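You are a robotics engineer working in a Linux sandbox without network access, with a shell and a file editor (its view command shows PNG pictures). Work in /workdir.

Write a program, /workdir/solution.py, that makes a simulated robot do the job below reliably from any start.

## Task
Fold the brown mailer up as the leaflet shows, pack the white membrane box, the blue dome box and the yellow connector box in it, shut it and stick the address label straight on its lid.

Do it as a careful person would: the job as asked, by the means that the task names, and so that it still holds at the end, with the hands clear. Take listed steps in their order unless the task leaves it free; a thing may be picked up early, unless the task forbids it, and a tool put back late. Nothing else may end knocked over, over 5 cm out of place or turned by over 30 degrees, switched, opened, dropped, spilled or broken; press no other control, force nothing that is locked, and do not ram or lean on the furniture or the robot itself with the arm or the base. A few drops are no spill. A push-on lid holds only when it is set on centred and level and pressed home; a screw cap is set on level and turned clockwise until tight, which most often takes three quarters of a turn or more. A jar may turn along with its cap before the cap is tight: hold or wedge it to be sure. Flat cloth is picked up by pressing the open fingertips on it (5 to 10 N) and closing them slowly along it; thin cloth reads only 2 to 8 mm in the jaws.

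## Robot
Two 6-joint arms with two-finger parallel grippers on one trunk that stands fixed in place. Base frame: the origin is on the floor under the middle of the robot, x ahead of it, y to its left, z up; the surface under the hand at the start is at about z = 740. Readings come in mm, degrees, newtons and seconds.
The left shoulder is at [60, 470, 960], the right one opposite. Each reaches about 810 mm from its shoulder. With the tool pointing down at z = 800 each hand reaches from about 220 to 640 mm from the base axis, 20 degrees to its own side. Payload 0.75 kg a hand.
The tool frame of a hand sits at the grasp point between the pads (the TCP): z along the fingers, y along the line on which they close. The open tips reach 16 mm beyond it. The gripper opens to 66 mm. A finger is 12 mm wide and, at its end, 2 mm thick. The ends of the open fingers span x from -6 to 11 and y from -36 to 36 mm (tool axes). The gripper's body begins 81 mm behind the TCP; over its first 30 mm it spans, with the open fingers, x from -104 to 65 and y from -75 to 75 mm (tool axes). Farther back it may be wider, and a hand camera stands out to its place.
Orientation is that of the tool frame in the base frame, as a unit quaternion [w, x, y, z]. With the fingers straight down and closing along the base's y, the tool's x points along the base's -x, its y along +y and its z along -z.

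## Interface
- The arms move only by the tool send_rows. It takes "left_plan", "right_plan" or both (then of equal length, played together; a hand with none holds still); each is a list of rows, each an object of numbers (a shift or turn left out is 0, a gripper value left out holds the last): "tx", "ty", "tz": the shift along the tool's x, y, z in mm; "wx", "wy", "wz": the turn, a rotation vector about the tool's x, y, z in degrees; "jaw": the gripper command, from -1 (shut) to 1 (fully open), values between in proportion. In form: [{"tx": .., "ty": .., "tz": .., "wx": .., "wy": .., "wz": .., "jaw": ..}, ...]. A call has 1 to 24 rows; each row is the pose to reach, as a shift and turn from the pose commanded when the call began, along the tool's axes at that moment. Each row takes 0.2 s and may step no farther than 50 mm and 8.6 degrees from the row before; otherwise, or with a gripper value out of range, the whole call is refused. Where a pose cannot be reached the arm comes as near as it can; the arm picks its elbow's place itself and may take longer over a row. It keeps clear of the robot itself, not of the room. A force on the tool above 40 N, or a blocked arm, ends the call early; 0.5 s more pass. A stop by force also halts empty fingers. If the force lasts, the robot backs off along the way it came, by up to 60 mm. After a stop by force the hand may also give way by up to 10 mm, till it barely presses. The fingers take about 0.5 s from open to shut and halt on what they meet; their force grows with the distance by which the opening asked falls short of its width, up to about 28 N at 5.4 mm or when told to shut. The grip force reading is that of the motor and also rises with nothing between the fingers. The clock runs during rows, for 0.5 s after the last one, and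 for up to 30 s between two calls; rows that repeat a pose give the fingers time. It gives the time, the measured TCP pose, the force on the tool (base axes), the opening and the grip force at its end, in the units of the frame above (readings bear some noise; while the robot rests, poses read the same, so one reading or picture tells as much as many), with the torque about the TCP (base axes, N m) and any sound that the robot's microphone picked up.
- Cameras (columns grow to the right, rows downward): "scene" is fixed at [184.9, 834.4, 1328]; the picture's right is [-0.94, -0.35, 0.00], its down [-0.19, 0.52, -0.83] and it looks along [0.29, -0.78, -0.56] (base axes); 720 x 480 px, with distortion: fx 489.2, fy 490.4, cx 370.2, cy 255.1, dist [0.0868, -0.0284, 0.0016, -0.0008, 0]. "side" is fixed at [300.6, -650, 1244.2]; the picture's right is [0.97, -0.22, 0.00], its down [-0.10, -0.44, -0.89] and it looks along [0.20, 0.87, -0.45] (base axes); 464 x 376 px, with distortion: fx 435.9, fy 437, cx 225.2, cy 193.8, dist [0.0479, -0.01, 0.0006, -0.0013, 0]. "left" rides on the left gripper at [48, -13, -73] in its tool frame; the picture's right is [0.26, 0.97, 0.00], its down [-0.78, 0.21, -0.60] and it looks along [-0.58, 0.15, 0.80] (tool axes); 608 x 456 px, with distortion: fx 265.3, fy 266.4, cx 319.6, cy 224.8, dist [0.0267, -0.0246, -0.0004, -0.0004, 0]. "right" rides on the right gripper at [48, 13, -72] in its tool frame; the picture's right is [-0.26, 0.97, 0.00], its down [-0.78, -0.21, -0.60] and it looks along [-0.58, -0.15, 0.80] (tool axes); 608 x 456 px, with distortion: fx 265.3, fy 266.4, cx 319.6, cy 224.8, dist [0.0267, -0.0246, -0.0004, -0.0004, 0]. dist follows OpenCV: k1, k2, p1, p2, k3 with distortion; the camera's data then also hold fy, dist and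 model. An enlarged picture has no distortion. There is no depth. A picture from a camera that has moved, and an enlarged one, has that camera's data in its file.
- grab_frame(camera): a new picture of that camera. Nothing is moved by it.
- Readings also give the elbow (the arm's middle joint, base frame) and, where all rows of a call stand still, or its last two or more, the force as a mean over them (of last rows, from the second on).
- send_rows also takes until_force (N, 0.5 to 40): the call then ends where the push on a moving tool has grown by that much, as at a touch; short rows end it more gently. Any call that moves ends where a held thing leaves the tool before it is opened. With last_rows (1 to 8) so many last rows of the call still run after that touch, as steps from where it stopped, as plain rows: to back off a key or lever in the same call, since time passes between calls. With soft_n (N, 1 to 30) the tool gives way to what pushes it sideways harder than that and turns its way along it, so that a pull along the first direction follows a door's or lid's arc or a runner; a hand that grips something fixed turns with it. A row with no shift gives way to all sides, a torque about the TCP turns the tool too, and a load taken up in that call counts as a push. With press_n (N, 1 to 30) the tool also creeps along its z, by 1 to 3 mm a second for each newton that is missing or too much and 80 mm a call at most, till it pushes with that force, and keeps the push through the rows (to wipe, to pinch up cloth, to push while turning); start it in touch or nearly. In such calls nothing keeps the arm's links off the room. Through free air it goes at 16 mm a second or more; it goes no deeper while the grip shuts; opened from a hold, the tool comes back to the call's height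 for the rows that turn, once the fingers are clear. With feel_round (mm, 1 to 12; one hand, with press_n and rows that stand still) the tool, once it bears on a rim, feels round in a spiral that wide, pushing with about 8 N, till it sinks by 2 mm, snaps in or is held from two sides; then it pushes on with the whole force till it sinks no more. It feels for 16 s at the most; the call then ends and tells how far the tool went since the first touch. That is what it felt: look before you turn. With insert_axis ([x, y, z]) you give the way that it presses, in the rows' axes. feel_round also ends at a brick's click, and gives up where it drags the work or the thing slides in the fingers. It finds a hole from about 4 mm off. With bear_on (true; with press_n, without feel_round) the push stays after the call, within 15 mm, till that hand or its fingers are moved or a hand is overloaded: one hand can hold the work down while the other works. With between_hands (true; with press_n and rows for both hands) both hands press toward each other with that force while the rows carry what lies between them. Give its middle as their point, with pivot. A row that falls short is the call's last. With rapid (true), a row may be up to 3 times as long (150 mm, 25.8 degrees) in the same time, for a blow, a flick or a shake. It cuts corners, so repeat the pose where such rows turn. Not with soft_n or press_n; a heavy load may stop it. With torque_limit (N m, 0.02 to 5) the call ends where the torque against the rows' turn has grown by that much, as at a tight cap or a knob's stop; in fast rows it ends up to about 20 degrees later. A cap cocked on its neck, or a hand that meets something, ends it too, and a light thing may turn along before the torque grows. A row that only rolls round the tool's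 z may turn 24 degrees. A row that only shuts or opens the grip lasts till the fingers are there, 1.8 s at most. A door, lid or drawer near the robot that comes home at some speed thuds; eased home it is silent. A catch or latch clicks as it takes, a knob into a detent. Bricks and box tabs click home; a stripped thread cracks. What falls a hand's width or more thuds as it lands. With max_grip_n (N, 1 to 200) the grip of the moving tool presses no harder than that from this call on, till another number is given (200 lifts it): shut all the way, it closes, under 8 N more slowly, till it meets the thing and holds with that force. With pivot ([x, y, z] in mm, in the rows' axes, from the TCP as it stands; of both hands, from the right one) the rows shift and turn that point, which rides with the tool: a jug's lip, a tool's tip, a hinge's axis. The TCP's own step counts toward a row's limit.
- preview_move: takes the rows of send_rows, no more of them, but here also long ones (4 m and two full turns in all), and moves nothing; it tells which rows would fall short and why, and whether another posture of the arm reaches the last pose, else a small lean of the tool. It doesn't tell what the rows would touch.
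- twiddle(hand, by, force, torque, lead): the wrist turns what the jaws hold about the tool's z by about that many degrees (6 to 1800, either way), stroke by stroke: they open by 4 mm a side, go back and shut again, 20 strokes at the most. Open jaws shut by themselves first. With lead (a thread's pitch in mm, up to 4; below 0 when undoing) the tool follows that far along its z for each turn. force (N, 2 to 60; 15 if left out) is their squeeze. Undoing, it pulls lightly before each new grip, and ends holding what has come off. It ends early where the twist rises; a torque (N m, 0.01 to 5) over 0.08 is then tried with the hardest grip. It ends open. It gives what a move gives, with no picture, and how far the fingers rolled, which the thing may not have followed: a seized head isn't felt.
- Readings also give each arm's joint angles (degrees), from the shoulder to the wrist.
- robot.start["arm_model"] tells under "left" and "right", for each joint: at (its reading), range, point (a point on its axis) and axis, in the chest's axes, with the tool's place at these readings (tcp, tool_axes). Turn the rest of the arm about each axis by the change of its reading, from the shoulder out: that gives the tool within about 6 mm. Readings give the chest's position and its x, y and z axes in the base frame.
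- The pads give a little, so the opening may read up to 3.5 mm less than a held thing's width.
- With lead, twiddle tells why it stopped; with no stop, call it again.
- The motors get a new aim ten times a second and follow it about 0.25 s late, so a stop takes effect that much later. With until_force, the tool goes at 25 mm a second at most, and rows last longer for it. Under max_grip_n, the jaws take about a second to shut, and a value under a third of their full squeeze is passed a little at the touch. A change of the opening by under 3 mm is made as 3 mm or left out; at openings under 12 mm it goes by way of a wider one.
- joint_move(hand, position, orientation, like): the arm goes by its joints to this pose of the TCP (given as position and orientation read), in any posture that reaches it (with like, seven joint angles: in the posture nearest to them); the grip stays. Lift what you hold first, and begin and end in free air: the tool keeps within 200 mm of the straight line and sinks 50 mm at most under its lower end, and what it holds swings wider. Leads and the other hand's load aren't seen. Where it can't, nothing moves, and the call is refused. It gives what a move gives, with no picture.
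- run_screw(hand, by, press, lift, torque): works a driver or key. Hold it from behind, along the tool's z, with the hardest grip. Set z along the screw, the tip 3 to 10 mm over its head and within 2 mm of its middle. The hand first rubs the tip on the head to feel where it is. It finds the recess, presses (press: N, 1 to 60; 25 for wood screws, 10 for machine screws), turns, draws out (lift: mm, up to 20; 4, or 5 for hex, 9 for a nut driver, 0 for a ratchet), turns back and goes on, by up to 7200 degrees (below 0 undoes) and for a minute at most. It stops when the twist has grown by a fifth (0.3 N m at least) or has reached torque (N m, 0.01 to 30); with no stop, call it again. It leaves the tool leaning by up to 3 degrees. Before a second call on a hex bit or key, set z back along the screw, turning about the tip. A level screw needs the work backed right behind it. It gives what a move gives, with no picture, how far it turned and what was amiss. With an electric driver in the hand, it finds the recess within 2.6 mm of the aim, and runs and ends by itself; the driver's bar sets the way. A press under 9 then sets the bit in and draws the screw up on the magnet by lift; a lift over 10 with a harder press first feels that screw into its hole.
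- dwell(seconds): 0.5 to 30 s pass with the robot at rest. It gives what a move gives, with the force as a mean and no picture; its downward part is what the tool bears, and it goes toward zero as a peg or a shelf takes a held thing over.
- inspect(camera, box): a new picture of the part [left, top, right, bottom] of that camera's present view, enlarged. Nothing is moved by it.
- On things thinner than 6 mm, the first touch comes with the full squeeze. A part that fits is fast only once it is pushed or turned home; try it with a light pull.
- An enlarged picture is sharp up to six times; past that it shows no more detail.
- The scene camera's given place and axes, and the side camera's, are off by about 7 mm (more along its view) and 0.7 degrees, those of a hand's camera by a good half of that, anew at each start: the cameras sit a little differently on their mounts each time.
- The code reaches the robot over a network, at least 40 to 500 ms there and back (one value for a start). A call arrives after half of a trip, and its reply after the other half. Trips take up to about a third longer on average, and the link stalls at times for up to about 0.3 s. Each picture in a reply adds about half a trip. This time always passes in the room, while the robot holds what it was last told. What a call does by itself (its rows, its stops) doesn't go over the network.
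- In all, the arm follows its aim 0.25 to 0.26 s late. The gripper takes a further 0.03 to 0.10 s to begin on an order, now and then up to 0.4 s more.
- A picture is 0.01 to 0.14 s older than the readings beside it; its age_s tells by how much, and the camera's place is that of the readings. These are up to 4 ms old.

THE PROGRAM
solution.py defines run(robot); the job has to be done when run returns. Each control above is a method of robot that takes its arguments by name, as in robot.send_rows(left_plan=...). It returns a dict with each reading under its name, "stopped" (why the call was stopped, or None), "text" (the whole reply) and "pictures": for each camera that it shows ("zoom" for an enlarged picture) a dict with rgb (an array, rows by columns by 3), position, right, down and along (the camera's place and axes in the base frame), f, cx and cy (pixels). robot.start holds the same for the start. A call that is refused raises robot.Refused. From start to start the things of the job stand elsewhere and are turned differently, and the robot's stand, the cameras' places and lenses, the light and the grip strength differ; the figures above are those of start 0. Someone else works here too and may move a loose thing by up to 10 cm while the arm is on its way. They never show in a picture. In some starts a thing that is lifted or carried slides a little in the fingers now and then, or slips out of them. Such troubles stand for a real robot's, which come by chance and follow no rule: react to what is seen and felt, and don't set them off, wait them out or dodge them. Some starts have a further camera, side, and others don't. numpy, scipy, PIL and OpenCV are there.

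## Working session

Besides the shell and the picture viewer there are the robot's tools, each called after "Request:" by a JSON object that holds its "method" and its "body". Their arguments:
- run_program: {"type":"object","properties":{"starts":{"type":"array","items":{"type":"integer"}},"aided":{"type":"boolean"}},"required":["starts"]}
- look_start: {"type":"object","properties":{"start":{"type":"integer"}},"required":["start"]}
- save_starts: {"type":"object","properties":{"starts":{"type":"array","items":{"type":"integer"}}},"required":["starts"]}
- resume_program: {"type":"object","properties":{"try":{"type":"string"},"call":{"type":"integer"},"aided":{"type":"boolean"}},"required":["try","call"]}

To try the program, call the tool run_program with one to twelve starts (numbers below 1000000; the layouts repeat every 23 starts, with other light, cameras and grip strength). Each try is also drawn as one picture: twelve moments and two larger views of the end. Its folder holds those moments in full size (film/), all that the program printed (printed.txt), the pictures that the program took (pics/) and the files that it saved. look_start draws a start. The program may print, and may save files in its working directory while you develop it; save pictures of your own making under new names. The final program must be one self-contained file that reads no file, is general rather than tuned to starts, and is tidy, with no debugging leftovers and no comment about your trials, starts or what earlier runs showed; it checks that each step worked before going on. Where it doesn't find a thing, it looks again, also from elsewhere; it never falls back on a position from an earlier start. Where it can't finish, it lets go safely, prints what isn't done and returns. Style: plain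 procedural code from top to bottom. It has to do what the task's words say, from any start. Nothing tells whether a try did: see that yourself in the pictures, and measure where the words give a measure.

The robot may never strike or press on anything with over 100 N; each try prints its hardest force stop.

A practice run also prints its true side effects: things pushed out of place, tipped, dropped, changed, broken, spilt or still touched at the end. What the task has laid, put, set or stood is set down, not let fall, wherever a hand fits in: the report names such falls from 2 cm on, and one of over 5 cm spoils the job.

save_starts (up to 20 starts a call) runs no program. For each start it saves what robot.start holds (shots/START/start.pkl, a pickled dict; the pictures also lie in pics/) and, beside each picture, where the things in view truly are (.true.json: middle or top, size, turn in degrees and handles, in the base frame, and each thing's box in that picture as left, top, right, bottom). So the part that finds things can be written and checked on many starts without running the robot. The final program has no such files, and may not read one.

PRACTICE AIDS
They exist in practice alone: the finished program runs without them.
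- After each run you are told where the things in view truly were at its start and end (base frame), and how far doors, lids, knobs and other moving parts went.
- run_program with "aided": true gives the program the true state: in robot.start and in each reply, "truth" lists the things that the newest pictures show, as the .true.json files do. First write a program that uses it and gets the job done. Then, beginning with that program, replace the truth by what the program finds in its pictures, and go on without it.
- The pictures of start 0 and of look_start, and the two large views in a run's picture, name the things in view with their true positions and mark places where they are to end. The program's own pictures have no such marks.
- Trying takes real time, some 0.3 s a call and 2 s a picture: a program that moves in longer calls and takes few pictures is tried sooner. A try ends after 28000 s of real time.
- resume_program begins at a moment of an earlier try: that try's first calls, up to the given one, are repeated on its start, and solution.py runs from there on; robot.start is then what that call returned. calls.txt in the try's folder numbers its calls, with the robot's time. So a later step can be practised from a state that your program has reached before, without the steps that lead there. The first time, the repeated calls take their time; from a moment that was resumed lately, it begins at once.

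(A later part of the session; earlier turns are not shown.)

```bash
cd /workdir; cat src/2_sight.py
```

```text
# ---------------------------------------------------------------- the things

def mirrored(outline):
    return [(-x, y) for x, y in outline[::-1]]


def mailer_panels():
    """Each panel's parent, a point on its crease, the crease's axis and its outline in the flat blank."""
    middle = {
        'base': (None, 0, [(93.2, -48.5), (93.2, 48.5)]),
        'front': ('base', -48.5, [(2, -86.5), (8, -90), (11, -97.5), (89.8, -97.5), (89.8, -48.5)]),
        'back': ('base', 48.5, [(89.8, 48.5), (89.8, 97.5)]),
        'lid': ('back', 97.5, [(82, 97.5), (82, 191)]),
        'tuck': ('lid', 191, [(77, 191), (77, 211), (76, 217), (72, 225), (64, 231), (57, 232.6)])}
    sides = {
        'front ear': ('front', 89.8, [(89.8, -95.5), (108.5, -94.5), (133.5, -79.5), (133.5, -55.5),
                                      (130, -51), (89.8, -51)]),
        'back ear': ('back', 89.8, [(89.8, 51), (130, 51), (133.5, 55.5), (133.5, 78.5), (108.5, 94), (89.8, 95)]),
        'wing': ('lid', 82, [(82, 100), (88, 101), (94, 104), (103, 112), (113, 126), (121, 139.5),
                             (121, 169.5), (82, 183.5)]),
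        'outer': ('base', 93.2, [(93.2, -49.7), (142.2, -49.7), (142.2, 49.7), (93.2, 49.7)]),
        'top': ('outer', 142.2, [(142.2, -45.7), (149, -45.7), (149, 45.7), (142.2, 45.7)]),
        'inner': ('top', 149, [(149, -45.7), (195, -42.7), (195, -10), (198, -8), (198, 8), (195, 10),
                               (195, 42.7), (149, 45.7)])}
    panels = {name: (parent, (0, y, 1.5), (np.sign(y), 0), half + mirrored(half))
              for name, (parent, y, half) in middle.items()}
    for (name, (parent, x, outline)), h in itertools.product(sides.items(), HANDS):
        panels[f'{h} {name}'] = (parent if parent in middle else f'{h} {parent}', (SIDE[h] * x, 0, 1.5),
                                 (0, -SIDE[h]), outline if h == RIGHT else mirrored(outline))
    return panels


def shape(panels, thickness, colour, gap):
    """A model: its panels, and points along their rims with the way out and the panel's number."""
    rim = []
    for number, (_, _, _, outline) in enumerate(panels.values()):
        for a, b in zip(np.array(outline, float), np.roll(outline, -1, 0)):
            n = max(round(norm(b - a) / gap), 1)
            dx, dy = unit(b - a)
            rim += [(*(a + (b - a) * (k + .5) / n), 0, dy, -dx, 0, number) for k in range(n)]
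    rim = np.array(rim)
    return dict(panels=panels, thickness=thickness, colour=colour,
                rim=rim[:, :3], out=rim[:, 3:6], part=rim[:, 6].astype(int))


def block(length, width, height, colour):
    half = [(length / 2, -width / 2), (length / 2, width / 2)]
    return dict(shape({'base': (None, None, None, half + mirrored(half))}, height, colour, 2.5),
                length=length, width=width)


MAILER, LABEL = 'mailer', 'label'
BLUE, YELLOW, WHITE = BOXES = ('blue box', 'yellow box', 'white box')
SHAPES = {MAILER: shape(mailer_panels(), 3, 'brown', 5), LABEL: block(76, 44, .3, 'white'),
          BLUE: block(62, 36, 16, 'blue'), YELLOW: block(56, 30, 16, 'yellow'), WHITE: block(100, 56, 16, 'white')}


def frames(angles, name=MAILER):
    """The frame of each panel with the creases folded by these angles."""
    found = {}
    for panel, (parent, point, axis, _) in SHAPES[name]['panels'].items():
        found[panel] = np.eye(4)
        if parent:
            R = rot(*np.multiply(axis, angles.get(panel, 0)))
            found[panel] = found[parent] @ pose(point - R @ point, R)
    return found


# ---------------------------------------------------------------- sight

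def corners(*sides):
    return np.array(list(itertools.product(*sides)), float)


FINGER = np.r_[corners((-4, 13), (-3, 5), (20,)), corners((-22, 31), (-1, 30), (-45, -72))]
GRIPPER = [corners((-30, 30), (-80, 80), (-72, -100)), corners((-120, -35), (-28, 28), (-90, -140)),
           corners((-42, 35), (-35, 35), (-96, -235))]
PLAY = .7  # pixels by which the play in the joints shifts a view
CELL = 4  # of the map of the table
MAP = np.stack(np.meshgrid(np.arange(120, 780, CELL), np.arange(-520, 600, CELL)), -1).astype(float)


def eye(view):
    """The pose of the camera that took a view."""
    h = view['hand']
    return forward(h, view['joints'] + S['offset'][h]) @ S['camera'][h] @ nudged(S['mount'][h])


def nudged(x):
    return pose(x[:3], rot(*x[3:6]))


def pixels(view, points):
    """Where points, given in the camera's frame, show in a view."""
    depth = np.maximum(points[..., 2:], 1)
    return np.clip(points[..., :2] / depth * view['focus'] + view['centre'], -9999, 9999)


def sample(image, at, outside=0):
    at = at.astype(np.float32)
    return cv2.remap(image, at[..., 0], at[..., 1], cv2.INTER_LINEAR, borderValue=outside).reshape(at.shape[:-1])


def cover(view, solids):
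    """The pixels that convex solids cover, given by their corners in the camera's frame."""
    mask = np.zeros(view['log'].shape[:2], np.float32)
    for points in solids:
        near = points[:, 2] < 8
        if near.all():
            continue
        a, b = points[near][:, None], points[~near][None]
        cuts = a + (b - a) * (8 - a[..., 2:]) / (b - a)[..., 2:]
        shown = pixels(view, np.r_[points[~near], cuts.reshape(-1, 3)])
        cv2.fillConvexPoly(mask, cv2.convexHull(np.int32(shown * 16)), 1, shift=4)
    return mask


def stated(shot):
    """The pose that a picture gives for its camera."""
    return pose(shot['position'], Rotation.from_matrix(np.c_[shot['right'], shot['down'], shot['along']]).as_matrix())


def snap(h):
    """A view from a hand's camera, with the pixels that the robot itself hides."""
    shot = S['robot'].grab_frame(camera=h)['pictures'][h]
    focus, centre = (shot['f'], shot.get('fy', shot['f'])), (shot['cx'], shot['cy'])
    K = np.array([[focus[0], 0, centre[0]], [0, focus[1], centre[1]], [0, 0, 1]])
    rgb = cv2.undistort(np.float32(shot['rgb']), K, np.array(shot.get('dist', np.zeros(5)), float))
    view = dict(hand=h, joints=inverse(h, stated(shot) @ inv(S['camera'][h]), joints(h)),
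                focus=focus, centre=centre, log=np.log(cv2.GaussianBlur(rgb, (0, 0), .7) + 10))
    solids = []
    for g in HANDS:
        upper, fore, tcp = (inv(eye(view)) @ T for T in links(g, joints(g) + S['offset'][g]))
        solids += [apply(tcp, (FINGER + (0, opening(g) / 2, 0)) * (1, s, 1)) for s in (-1, 1)]
        if g == LEFT and g in S['taken']:
            solids.append(apply(tcp, corners((-50, 58), (-opening(g) / 2, opening(g) / 2), (3, 22))))
        if g != h:
            solids += [apply(tcp, part) for part in GRIPPER + [corners((20, 72), (-28, 28), (-66, -100))]]
            solids += [apply(fore, corners((-40, 340), (-40, 40), (-30, 30))),
                       apply(upper, corners((-40, 90), (-45, 45), (-130, 330)))]
    view['hidden'] = cover(view, solids)
    view['hidden'][:4] = view['hidden'][-4:] = view['hidden'][:, :4] = view['hidden'][:, -4:] = 1
    return view


def tint(view, colour):
    """For each pixel, above 0 where it has the colour and about -1 on the bare table."""
    if colour not in view:
        r, g, b = np.moveaxis(view['log'] - S['grey'][view['hand']], -1, 0)
        warm, green, light = r - b, g - (r + b) / 2, (r + g + b) / 3
        if colour == 'brown':
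            score = np.minimum(warm, .75) / .3 - 1 - 12 * np.maximum(green - .16, 0)
        elif colour == 'yellow':
            score = np.minimum(green / .15, warm / .42) - 1
        elif colour == 'blue':
            score = np.minimum(b - g, g - r) / .11 - 1
        elif colour == 'white':
            score = light / .2 - 1 - 10 * np.maximum(np.hypot(warm - .1, 2 * green) - .2, 0)
            score = cv2.morphologyEx(score, cv2.MORPH_CLOSE, np.ones((5, 5)))  # closes the print
        else:
            grey = np.maximum(np.hypot(warm, 2 * green) / .18, abs(light) / .4)
            mat = np.maximum(np.hypot(warm + .42, 2 * green - .52) / .25, abs(light + .2) / .4)
            score = 1 - np.minimum(grey, mat)
        view[colour] = np.clip(score, -1.2, 1.5).astype(np.float32)
    return view[colour]


def chart(views, image_of, z):
    """A map of the level z: the mean of what the views show there, and 0 where none does."""
    total, count = 0, 0
    for view in views:
        at = pixels(view, apply(inv(eye(view)), np.dstack([MAP, np.full(MAP.shape[:2], z)])))
        seen = sample(view['hidden'], at, 1) == 0
        total, count = total + seen * sample(image_of(view), at), count + seen
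    return np.float32(total / np.maximum(count, 1))


def balance(view):
    """Learn how the bare table looks in a camera: it is the bluest of the large areas that are nearly grey."""
    shades = np.dstack([chart([view], lambda v: v['log'][..., k].copy(), TABLE) for k in range(3)])
    shades = shades[(abs(MAP - (450, 0)) < (160, 400)).all(-1)]
    shades = shades[(shades.min(1) > 3.9) & (np.ptp(shades, axis=1) < .42)]
    if len(shades) < 200:
        raise Trouble('the table is not in view')
    warm = shades[:, 0] - shades[:, 2]
    S['grey'][view['hand']] = np.median(shades[warm < np.percentile(warm, 20) + .12], 0)


def around(T, radius):
    return norm(MAP - T[:2, 3], axis=-1) < radius


def search(views, name, z, cells, yaws):
    """The pose, of those given, at which a thing's outline best matches the views, and how well (up to 1)."""
    model = SHAPES[name]
    image = chart(views, lambda view: np.clip(2 * tint(view, model['colour']), -1, 1), z + model['thickness'])
    outlines = [np.array(panel[3], float) for panel in model['panels'].values()]
    size = int(max(norm(o, axis=1).max() for o in outlines) / CELL) + 4
    best = (None, -99)
    for yaw in yaws:
        inside = np.zeros((2 * size + 1,) * 2, np.float32)
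        for outline in outlines:
            cv2.fillPoly(inside, [np.int32((outline @ rot(z=yaw)[:2, :2].T / CELL + size) * 16)], 1, shift=4)
        ring = cv2.dilate(inside, np.ones((5, 5))) - inside
        score = cv2.filter2D(image, -1, inside / inside.sum() - ring / ring.sum(), borderType=cv2.BORDER_CONSTANT)
        _, top, _, (i, j) = cv2.minMaxLoc(np.where(cells, score / 2, -9))
        if top > best[1]:
            best = (flat(*MAP[j, i], yaw, z), top)
    return best


def match(view, name, T, angles, leeway):
    """Pair the points of a thing's silhouette with the nearest edges of its colour in a view.

    Gives the points, their panels, the edges' pixels and normals, and how many points were in view.
    """
    model = SHAPES[name]
    placed = inv(eye(view)) @ T @ np.array(list(frames(angles, name).values()))
    mask = cover(view, [apply(F, [(x, y, z) for x, y in panel[3] for z in (0, model['thickness'])])
                        for F, panel in zip(placed, model['panels'].values())])
    F, points = placed[model['part']], model['rim'].copy()
    to_eye = inv(placed)[model['part'], :3, 3] - points
    points[:, 2] = model['thickness'] * ((to_eye[:, 2] > 0) != ((to_eye * model['out']).sum(1) > 0))
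    there = np.einsum('nij,nj->ni', F[:, :3, :3], points) + F[:, :3, 3]
    at = pixels(view, there)
    along = pixels(view, there + np.einsum('nij,nj->ni', F[:, :3, :3], np.cross((0, 0, .1), model['out']))) - at
    normal = along[:, ::-1] * (-1, 1) * np.sign(to_eye[:, 2:]) / (norm(along, axis=1, keepdims=True) + 1e-9)
    probes = at[:, None] + np.array([-3, 2, 4])[:, None] * normal[:, None]
    shown = (there[:, 2] > 20) & ~sample(view['hidden'], probes, 1).any(1) & (sample(mask, probes)[:, 1:] < .5).all(1)
    if name == WHITE:  # its sides are as grey as the table
        shown &= points[:, 2] > 0
    steps = np.arange(-leeway - 2, leeway + 2.1, .5)
    rays = at[:, None] + steps[:, None] * normal[:, None]
    shade = np.where(sample(view['hidden'], rays, 1) > 0, np.nan, sample(tint(view, model['colour']), rays))
    drop = np.nan_to_num((shade[:, :-6] - shade[:, 6:]) * (shade[:, :-6] > -.3) * (shade[:, 6:] < .3))
    steps = steps[3:-3]
    peak = (np.minimum(drop, 1.2) + .1 * drop - .5 * abs(steps) / leeway).argmax(1)
    drop *= abs(steps - steps[peak][:, None]) < 4
    weight = np.maximum(drop - .6 * drop.max(1, keepdims=True), 0)
    edge = at + normal * (weight @ steps / (weight.sum(1) + 1e-9))[:, None]
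    good = shown & (drop.max(1) > .7)
    return points[good], model['part'][good], edge[good], normal[good], shown.sum()


def misses(view, pairs, placed, shift=0):
    """By how many pixels paired points miss their edges, with the panels in these frames."""
    points, part, edge, normal, _ = pairs
    F = (inv(eye(view)) @ placed)[part]
    at = pixels(view, np.einsum('nij,nj->ni', F[:, :3, :3], points) + F[:, :3, 3])
    return ((at + shift - edge) * normal).sum(1) + S['bloom'][view['hand']]


def improve(miss_of, x, spread, scale):
    """A robust Gauss-Newton step on numbers that are expected within their spread of 0."""
    miss = miss_of(x)
    J = np.array([miss_of(x + d) - miss for d in np.diag(spread) / 1000]).T * 1000
    change = np.zeros(len(x))
    for _ in range(6):
        weight = 1 / (scale ** 2 + (miss + J @ change) ** 2)
        change = -inv(J.T * weight @ J + np.eye(len(x))) @ (J.T * weight @ miss + x / spread)
    return x + change * spread


def fit(views, name, T, angles, spread, loose, leeways=(24, 16, 10, 6, 4, 3)):
    """Refine a thing's pose, and the angles of its loose creases, from its silhouette in the views."""
    spread = np.r_[spread, list(loose.values()), [PLAY] * 2 * len(views)]
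    x = np.zeros(len(spread))

    def state(x):
        return T @ nudged(x), {**angles, **{n: angles.get(n, 0) + d for n, d in zip(loose, x[6:])}}

    def miss_of(x):
        there, folded = state(x)
        placed = there @ np.array(list(frames(folded, name).values()))
        shifts = x[6 + len(loose):].reshape(-1, 2)
        return np.concatenate([misses(view, p, placed, shift) for view, p, shift in zip(views, pairs, shifts)])

    for leeway in leeways:
        pairs = [match(view, name, *state(x), leeway) for view in views]
        x = improve(miss_of, x, spread, leeway / 4)
    hits = (abs(miss_of(x)) < 2).sum()
    share = hits / (sum(shown for *_, shown in pairs) + 1)
    return dict(pose=state(x)[0], angles=state(x)[1], pairs=pairs, hits=hits, share=share)


# ---------------------------------------------------------------- calibration

PIVOT = pose((0, 37, 0))  # the middle of the flat blank


def vantage(h, target, bearing, distance, height):
    """A pose within reach from which a hand's camera looks at a point, past the fingers."""
    inward = unit((SHOULDER[h] - target) * (1, 1, 0))
    bearing += heading(inward)
    level = pose(R=rot(z=bearing) @ rot(x=180))
    aim = (level @ S['camera'][h])[:3, :3] @ (0, -sin(12), cos(12))
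    for pull in range(0, 500, 20):
        place = distance * toward(bearing) + pull * inward + (0, 0, height)
        axis = np.cross(aim, -unit(place))
        R = rot(*unit(axis) * np.degrees(np.arcsin(norm(axis)))) @ level[:3, :3]
        T = pose(target + place - R @ S['camera'][h][:3, 3], R)
        if norm(reach(h, T)) < 560:
            break
    return T


def overhead(h, x=290, y=230, turn=0):
    return pose((x, max(-SIDE[h] * y, -310), 1050), rot(z=SIDE[h] * turn) @ rot(y=180))


def survey(attempt=0):
    """Views of the whole table, from other places at each attempt."""
    views = []
    for x, y, turn in ((410, 380, 0), (430, 160, 45), (280, 230, 0)):
        for h in sorted(HANDS, key=lambda h: SIDE[h] * S['goal'][h][1, 3]):
            swing(h, overhead(h, x - 10 * attempt, y + 40 * attempt, turn + 12 * attempt), jaw=66)
        views += [snap(h) for h in HANDS]
    return views


def blank_in(view):
    """The flat blank as a single view shows it, free in all six ways."""
    T, _ = search([view], MAILER, TABLE, around(S[MAILER], 70), heading(S[MAILER][:, 0]) + np.arange(-18, 19, 6))
    return fit([view], MAILER, T, {}, (30, 30, 15, 4, 4, 8), {}, (30, 24, 16, 10, 6, 4, 3, 3))


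def finger_ends(view, inset=0):
    """Where the near corners of the open fingers' ends should show in a view."""
    h = view['hand']
    ends = corners((4.7 - inset,), (-33.3 - inset, 33.3 + inset), (-inset,))
    return pixels(view, apply(inv(S['camera'][h] @ nudged(S['mount'][h])), ends))


def finger_pixels(views):
    """Where those corners show in a hand's views: the fingers are all that is dark in every one."""
    found = []
    light = np.exp(np.percentile([view['log'][..., 1] for view in views], 70, axis=0)).astype(np.float32)
    for end, root in zip(finger_ends(views[0]), finger_ends(views[0], 4)):
        patch = end + np.stack(np.meshgrid(*[np.arange(-26, 26, .25)] * 2), -1)
        shade = sample(light, patch)
        dark = patch[shade < np.mean(np.percentile(shade, (3, 70)))]
        found.append(dark[np.argmax(dark @ (end - root))])
    return np.array(found)


def adjust(views):
    """Find the offsets of the joints and the cameras with which all views of the blank agree; tell whether they do."""
    def miss_of(x):
        for h, part in zip(HANDS, (x[:13], x[13:26])):
            S['offset'][h], S['mount'][h], S['bloom'][h] = np.split(part, (6, 12))
        S[MAILER] = start @ flat(*x[26:], 0)
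        placed = np.array([S[MAILER]] * len(SHAPES[MAILER]['panels']))
        return np.concatenate([misses(view, pairs, placed) for view, pairs in seen] +
                              [np.repeat(finger_ends(view) - ends, 40) for view, ends in fingers])

    fingers = [(own[0], finger_pixels(own)) for h in HANDS for own in [[v for v in views if v['hand'] == h]]]
    seen = [(view, found['pairs'][0]) for view, found in zip(views, map(blank_in, views))
            if found['share'] > .7 and found['hits'] > 40]
    if min(sum(view['hand'] == h for view, _ in seen) for h in HANDS) < 5:
        return False
    spread = np.r_[[1, .6, .6, 2, 2, 3, 3, 3, 5, .4, .4, .4, 1] * 2, 40, 40, 8]
    start, x = S[MAILER], np.zeros(len(spread))
    for scale in (30, 10, 3, 2, 2):
        x = improve(miss_of, x, spread, scale)
    return np.mean(abs(miss_of(x)) < 3) > .9


def calibrate():
    """Find the blank and look at it from all sides with both hands."""
    for attempt in range(4):
        views = survey(attempt)
        for view in views[-2:]:
            balance(view)
        S[MAILER], score = search(views, MAILER, TABLE, True, range(0, 360, 6))
        if score < .3:
            continue
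        for h in HANDS:
            for place in ((0, 200, 330), (70, 140, 205), (130, 20, 280), (0, 0, 230),
                          (-130, 20, 280), (-70, 140, 205), (0, 220, 200)):
                swing(h, vantage(h, (S[MAILER] @ PIVOT)[:3, 3], *place))
                views.append(snap(h))
            swing(h, overhead(h))
        if adjust(views):
            return views
    raise Trouble('the views of the mailer do not agree')


# ---------------------------------------------------------------- keeping track

def level(T, z):
    return flat(*T[:2, 3], heading(T[:, 0]), z)


def locate(name, views, z, near=None):
    """Find a box or the label at a level; tell whether it is there."""
    cells = MAP[..., 1] < -60 if name == LABEL else ~around(S[LABEL], 100)
    T, score = search(views, name, z, cells if near is None else around(near, 130), range(-180, 0, 4))
    found = fit(views, name, T, {}, (10, 10, .5, .3, .3, 8), {}, (10, 6, 4, 3))
    if score < .4 or found['share'] < .4 or found['hits'] < 20:
        return False
    S[name] = level(found['pose'], z)
    return True


def find(name, z):
    if not any(locate(name, survey(attempt), z) for attempt in range(3)):
        raise Trouble(f'the {name} is nowhere to be seen')


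def track(views, guesses):
    """Update the mailer's pose and creases from the views; each guess names creases that may stand otherwise."""
    def attempt(T, guess, leeways=(24, 16, 10, 6, 4, 3)):
        found = fit(views, MAILER, T, {**S['angles'], **guess}, (20, 20, .5, .3, .3, 6), loose, leeways)
        return dict(found, score=found['share'] * (found['hits'] > 30) - .02 * bool(guess))

    def best(attempts):
        return max(attempts, key=lambda found: found['score'])

    loose = {name: 25 if any(name in guess for guess in guesses) else 5 for name in S['angles']}
    found = best(attempt(S[MAILER], guess) for guess in ({}, *guesses))
    if found['score'] < .65:
        shifts = corners((-70, 0, 70), (-70, 0, 70), (-12, 12))
        moved = best(attempt(S[MAILER] @ flat(*shift, 0), {}, (50, 40, 30, 20, 10, 5)) for shift in shifts)
        found = best(attempt(level(moved['pose'], TABLE), guess) for guess in ({}, *guesses))
    if found['score'] < .65:
        return False
    S[MAILER], S['angles'] = level(found['pose'], TABLE), found['angles']
    return True


def look(*guesses):
    """See where the mailer lies and how far its creases are folded; give the views."""
    views = [snap(h) for h in HANDS]
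    if not track(views, guesses):
        raise Trouble('the mailer is not where it should be')
    return views


def look_afresh():
    """Find the mailer from high above, however its creases may stand."""
    guesses = [{name: angle} for name in S['angles'] for angle in (0, 45, 90)]
    for bearing in (0, 25, -25):
        for h in HANDS:
            swing(h, vantage(h, S[MAILER][:3, 3], SIDE[h] * (25 + bearing), 250, 380), jaw=66)
        views = [snap(h) for h in HANDS]
        if track(views, guesses) and track(views, guesses):
            return
    raise Trouble('the mailer is nowhere to be seen')
```

```bash
cd /workdir; cat src/1_arm.py | sed -n 130,307p; ls runs/114_start72 runs/114_start72/pics | head -20; sed -n 640,700p runs/114_start72/calls.txt | cut -c1-200
```

```text
    w, a, b = reach(h, T), norm(UPPER_ARM), FOREARM
    d = min(norm(w), a + b - 1e-6)
    at_shoulder = np.degrees(np.arccos((a * a + d * d - b * b) / (2 * a * d)))
    at_elbow = np.degrees(np.arccos((a * a + b * b - d * d) / (2 * a * b)))
    shoulder = heading((w[2], norm(w[:2]))) - at_shoulder - CRANK
    elbow = 180 - at_elbow + CRANK
    R = (rot(z=heading(w)) @ rot(y=shoulder + elbow - 90)).T @ T[:3, :3] @ rot(y=-90)
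    q = np.r_[heading(w), shoulder, elbow, Rotation.from_matrix(R).as_euler('XYX', degrees=True)]
    q[[0, 3, 5]] *= SIDE[h]
    return near + wrap(q - near)


def give(h, q, force):
    """How far the joints yield to a force at the finger ends."""
    p = forward(h, q)[:3, 3]
    levers = np.array([forward(h, q + d)[:3, 3] - p for d in np.eye(6) * .01]) / np.radians(10)
    return np.degrees(levers @ force / STIFFNESS)


def sag(h, q):
    """How far the joints yield to the arm's own weight."""
    upper, fore = sin(q[1] + CRANK), sin(q[1] + q[2])
    return np.r_[0, .75 * upper + .55 * fore, .6 * fore, give(h, q, (0, 0, -3))[3:5], 0]


def joints(h):
    w, x, y, z = S['reply'][h + '_orientation']
    T = pose(S['reply'][h + '_position'], Rotation.from_quat((x, y, z, w)).as_matrix())
    return inverse(h, T @ TIP, np.delete(S['reply'][h + '_joint angles'], 2))


def opening(h):
    return S['reply'][h + '_gripper_width']


def tip(h):
    """Where the hand truly is."""
    return forward(h, joints(h) + S['offset'][h])


def aim(h, T):
    """The TCP command under which the hand rests at a pose, and its joint angles there."""
    q = inverse(h, T, joints(h)) - S['offset'][h]
    return forward(h, q - sag(h, q)) @ inv(TIP), q


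def anchor(h):
    """Command the hand's goal outright, so that its commanded pose is known."""
    C, q = aim(h, S['goal'][h])
    x, y, z, w = Rotation.from_matrix(C[:3, :3]).as_quat().tolist()
    with suppress(S['robot'].Refused):
        S['reply'] = S['robot'].joint_move(hand=h, position=C[:3, 3].tolist(), orientation=[w, x, y, z],
                                           like=np.insert(q, 2, 0).tolist())
        S['command'][h] = C
        S['adrift'].discard(h)


def reckon_command(h):
    """Tell a hand's commanded pose from its readings, after rows that were not played out."""
    q = joints(h)
    S['command'][h] = forward(h, q - sag(h, q) - give(h, q, S['reply'][h + '_contact_force'])) @ inv(TIP)
    S['adrift'].add(h)


def row(start, end):
    D = inv(start) @ end
    return dict(zip(('tx', 'ty', 'tz', 'wx', 'wy', 'wz'), np.r_[D[:3, 3], turn_of(D)].tolist()))


def possible(h, goals):
    reply = S['robot'].preview_move(**{h + '_plan': [row(S['command'][h], aim(h, T)[0]) for T in goals]})
    return 'short by' not in reply['text']


def span(A, B, shift, turn):
    return max(norm((B - A)[:3, 3]) / shift, norm(turn_of(inv(A) @ B)) / turn)


def commands(h, path, push, ramp):
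    """TCP commands that take the soft arm along the path while its push grows to the given one."""
    before, S['push'][h] = S['push'][h], push
    last, found = joints(h), []
    if norm(before) > 5:
        last = inverse(h, S['goal'][h], last) - S['offset'][h]
    for k, T in enumerate(path, 1):
        q = inverse(h, T, last) - S['offset'][h]
        S['way'][h] = np.clip(S['way'][h] * (norm(push) <= 5) + (q - last) / .12, -1, 1)
        force = before + (push - before) * min(k / ramp, 1)
        found.append(forward(h, q - sag(h, q) + FRICTION * S['way'][h] + give(h, q, force)) @ inv(TIP))
        last = q
    S['goal'][h] = path[-1]
    return found


def note(reply):
    """Keep the newest readings, and count the clicks that are heard."""
    S['reply'] = reply
    S['clicks'] += 'click' in str(reply.get('heard'))
    return reply


def send(**arguments):
    """Send rows, and tell why they were not played out, if so."""
    try:
        reply = note(S['robot'].send_rows(**arguments))
    except S['robot'].Refused as refusal:
        return str(refusal)
    return reply['stopped'] or next((f'{key}: {reply[key]}' for key in reply if 'out of reach' in key), None)


def play(paths, jaws, pushes, jolts=0, **options):
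    """Send each hand along its path, a pose a row; its opening and push go evenly to the given ones."""
    n = max(map(len, paths.values()))
    pushes = {h: np.array(pushes.get(h, S['push'][h]), float) for h in paths}
    total = n + any(norm(push) > 5 for push in pushes.values())
    plans = {h: commands(h, path + path[-1:] * (total - len(path)), pushes[h], n) for h, path in paths.items()}
    widths = {h: np.interp(np.arange(total) + 1, [0, n], [opening(h), jaws[h]]) for h in jaws}
    for first in range(0, total, 24):
        rows, rapid = {}, False
        for h, plan in plans.items():
            start, rows[h + '_plan'] = S['command'][h], []
            for k, C in enumerate(plan[first:first + 24], first):
                jaw = {'jaw': float(np.clip(widths[h][k] / 33 - 1, -1, 1))} if h in jaws else {}
                rows[h + '_plan'].append({**row(start, C), **jaw})
                rapid |= bool(span(S['command'][h], C, 49, 8.5) > 1)
                S['command'][h] = C
        why = send(**rows, **options, rapid=rapid)
        if not why:
            continue
        short = [float(mm) for mm in re.findall(r'short by ([\d.]+) mm', why)]
        for h in paths if short else HANDS:
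            reckon_command(h)
        if short and max(short) <= 10:
            continue
        # Card that folds between the jaws reads as a lost hold, and card that slips off them as a blow.
        near = all(norm((S['goal'][h] - tip(h))[:, 3]) < 35 for h in paths)
        jolt = 'force' in why and (near or total > n) and jolts < 2
        if jolt or 'held thing' in why:
            at = re.search(r'row (\d+)', why)
            done = first + (int(at.group(1)) - 1 if at else 23)
            rest = {h: paths[h][done:] or paths[h][-1:] if h in paths else [S['goal'][h]] for h in HANDS}
            return play(rest, jaws, {h: (1 - .15 * jolt) * push for h, push in pushes.items()}, jolts + jolt)
        for h in HANDS:
            S['goal'][h], S['push'][h] = tip(h), np.zeros(3)
        raise Trouble(why)


def line(h, goals, speed=200, turn=60):
    """Poses, one a row, that lead through the goals at the given speeds."""
    goals = [S['goal'][h]] + goals
    times = np.cumsum([0] + [span(A, B, speed, turn) + 1e-6 for A, B in zip(goals, goals[1:])])
    n = int(np.ceil(times[-1] / .2))
    places = np.interp(np.arange(1, n + 1) / n * times[-1], times, np.arange(len(goals))) - 1e-9
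    return [mix(goals[int(a)], goals[int(a) + 1], a % 1) for a in places]


def step(h, path, jaw=None, push=None, grip=None):
    """Play a path with one hand."""
    play({h: path}, {} if jaw is None else {h: jaw}, {} if push is None else {h: push},
         **({'max_grip_n': grip} if grip else {}))


def move(h, *goals, speed=200, turn=60, **how):
    step(h, line(h, list(goals), speed, turn), **how)


def swing(h, T, *then, **how):
    """Go through free air to a pose that may be turned far, the way round that the wrist allows."""
    if h in S['adrift']:
        anchor(h)
    A = S['goal'][h]
    a, b = inverse(h, A, joints(h)), inverse(h, T)
    way = [pose((A + f * (T - A))[:3, 3], forward(h, a + f * (b - a))[:3, :3]) for f in np.arange(1, 13) / 12]
    move(h, *way, *then, speed=250, turn=100, **how)


def wait(seconds):
    note(S['robot'].dwell(seconds=seconds))
runs/114_start72:
calls.txt
film
film.png
pics
printed.txt
solution.py

runs/114_start72/pics:
000_left.json
000_left.png
000_right.json
000_right.png
000_scene.json
000_scene.png
000_side.json
000_side.png
006_left.json
006_left.png
007_right.json
640 1036.2 s dwell
641 1037.5 s send_rows
642 1038.8 s send_rows
643 1040.6 s send_rows
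644 1041.0 s grab_frame
645 1041.6 s grab_frame
646 1045.1 s send_rows
647 1047.1 s send_rows
648 1047.5 s grab_frame
649 1049.7 s send_rows
650 1051.6 s send_rows
651 1052.1 s preview_move
652 1053.5 s send_rows
653 1055.0 s send_rows
654 1057.4 s send_rows
655 1059.1 s send_rows
656 1061.5 s send_rows
657 1062.8 s send_rows
658 1065.3 s send_rows
659 1067.2 s send_rows
660 1067.7 s grab_frame
661 1068.3 s grab_frame
662 1069.9 s send_rows
663 1070.3 s grab_frame
664 1072.6 s send_rows
665 1075.3 s send_rows
666 1077.0 s send_rows
667 1078.6 s send_rows
668 1079.9 s send_rows
669 1081.6 s send_rows
670 1082.7 s send_rows
671 1084.2 s send_rows
672 1085.8 s send_rows
673 1087.5 s send_rows
674 1089.4 s send_rows
675 1090.6 s send_rows
676 1092.1 s send_rows
677 1093.7 s send_rows
678 1095.5 s send_rows
679 1096.6 s joint_move
680 1099.0 s send_rows
681 1100.9 s send_rows
682 1103.0 s send_rows
683 1103.5 s grab_frame
684 1104.1 s grab_frame
685 1117.0 s send_rows
686 1118.4 s send_rows
687 1118.8 s grab_frame
688 1119.5 s grab_frame
689 1132.6 s send_rows
690 1134.1 s send_rows
691 1134.5 s grab_frame
692 1135.2 s grab_frame
693 1147.9 s send_rows
694 1149.5 s send_rows
695 1151.0 s send_rows
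696 1152.1 s send_rows
697 1153.7 s send_rows
698 1154.9 s send_rows
699 1156.4 s send_rows
700 1157.9 s send_rows
```

```bash
cd /workdir; cat dev/offline.py; ls runs/114_start72/pics | grep png | tail -40 | tr '\n' ' '; ls runs/114_start72/film; cat dev/pics.py
```

```text
"views from the pictures of an unaided run"
import glob,json
from harness import *
H['out']=sys.stdout
class Pics:
    Refused=OSError
    def __init__(s,d):
        s.d='/workdir/runs/'+d; s.start=pickle.load(open('/workdir/shots/%s/start.pkl'%d.split('start')[1],'rb'))
        s.F=[f for f in sorted(glob.glob(s.d+'/pics/*.png')) if '/000_' not in f]; begin(s); S['reply']=dict(s.start)
    def place(s,f):
        h=f[:-4].split('_')[-1]; shot=json.load(open(f[:-3]+'json')); T=stated(shot)@inv(S['camera'][h]); C=T@inv(TIP)
        x,y,z,w=Rotation.from_matrix(C[:3,:3]).as_quat(); S['reply'].update({h+'_position':C[:3,3],h+'_orientation':(w,x,y,z),h+'_joint angles':np.insert(inverse(h,T),2,0)}); return h,shot
    def view(s,i):
        if isinstance(i,str): i=[k for k,f in enumerate(s.F) if '/'+i in f.split('pics')[1]][0]
        h,shot=s.place(s.F[i]); s.shot={**shot,'rgb':cv2.imread(s.F[i])[:,:,::-1]}; return snap(h)
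    def grab_frame(s,camera): return {'pictures':{camera:s.shot}}
def calibrated(d):
    P=Pics(d); P.place(P.F[1]); V=[]
    for i in range(20):
        if i<6 and i%2==0: P.place(P.F[i+1])
        if i==13: P.place(P.F[4])
        V.append(P.view(i))
    for v in V[4:6]: balance(v)
    S[MAILER],_=search(V[:6],MAILER,TABLE,True,range(0,360,6)); ok=adjust(V); P.V=V; return P
604_right.png 614_left.png 615_right.png 621_left.png 627_left.png 628_right.png 635_left.png 636_right.png 638_left.png 644_left.png 645_right.png 651_left.png 652_right.png 654_left.png 660_left.png 661_right.png 668_left.png 669_right.png 672_left.png 673_right.png 680_left.png 681_right.png 704_left.png 705_right.png 708_right.png 720_left.png 721_right.png 723_left.png 744_left.png 745_right.png 748_left.png 749_right.png 752_left.png 753_right.png 767_left.png 768_right.png 771_left.png 772_right.png 775_left.png 776_right.png 00_0s.png
01_43s.png
02_79s.png
03_134s.png
04_209s.png
05_291s.png
06_446s.png
07_581s.png
08_718s.png
09_884s.png
10_1036s.png
11_1221s.png
import sys,glob,cv2,numpy as np
d=sys.argv[1]; w=int(sys.argv[2]); ims=[]
for n in sys.argv[3:]:
    f=sorted(glob.glob(f'/workdir/runs/{d}/pics/{int(n):03d}_*.png'))[0]; i=cv2.imread(f); i=cv2.resize(i,(w,w*3//4),interpolation=cv2.INTER_AREA)
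    cv2.putText(i,f.split('/')[-1][:-4],(3,14),0,.5,(0,255,255),1); ims.append(i)
c=1380//w; ims+=[ims[0]*0]*(-len(ims)%c)
cv2.imwrite('/workdir/tmp/a.png',np.vstack([np.hstack(ims[i:i+c]) for i in range(0,len(ims),c)]))
```

```bash
cd /workdir; python3 dev/pics.py 114_start72 456 708 720 721 723 744 745; cat runs/114_start72/printed.txt
```

```text
Gave up: the mailer is nowhere to be seen. Not done: lay the label on the lid, press it on
```

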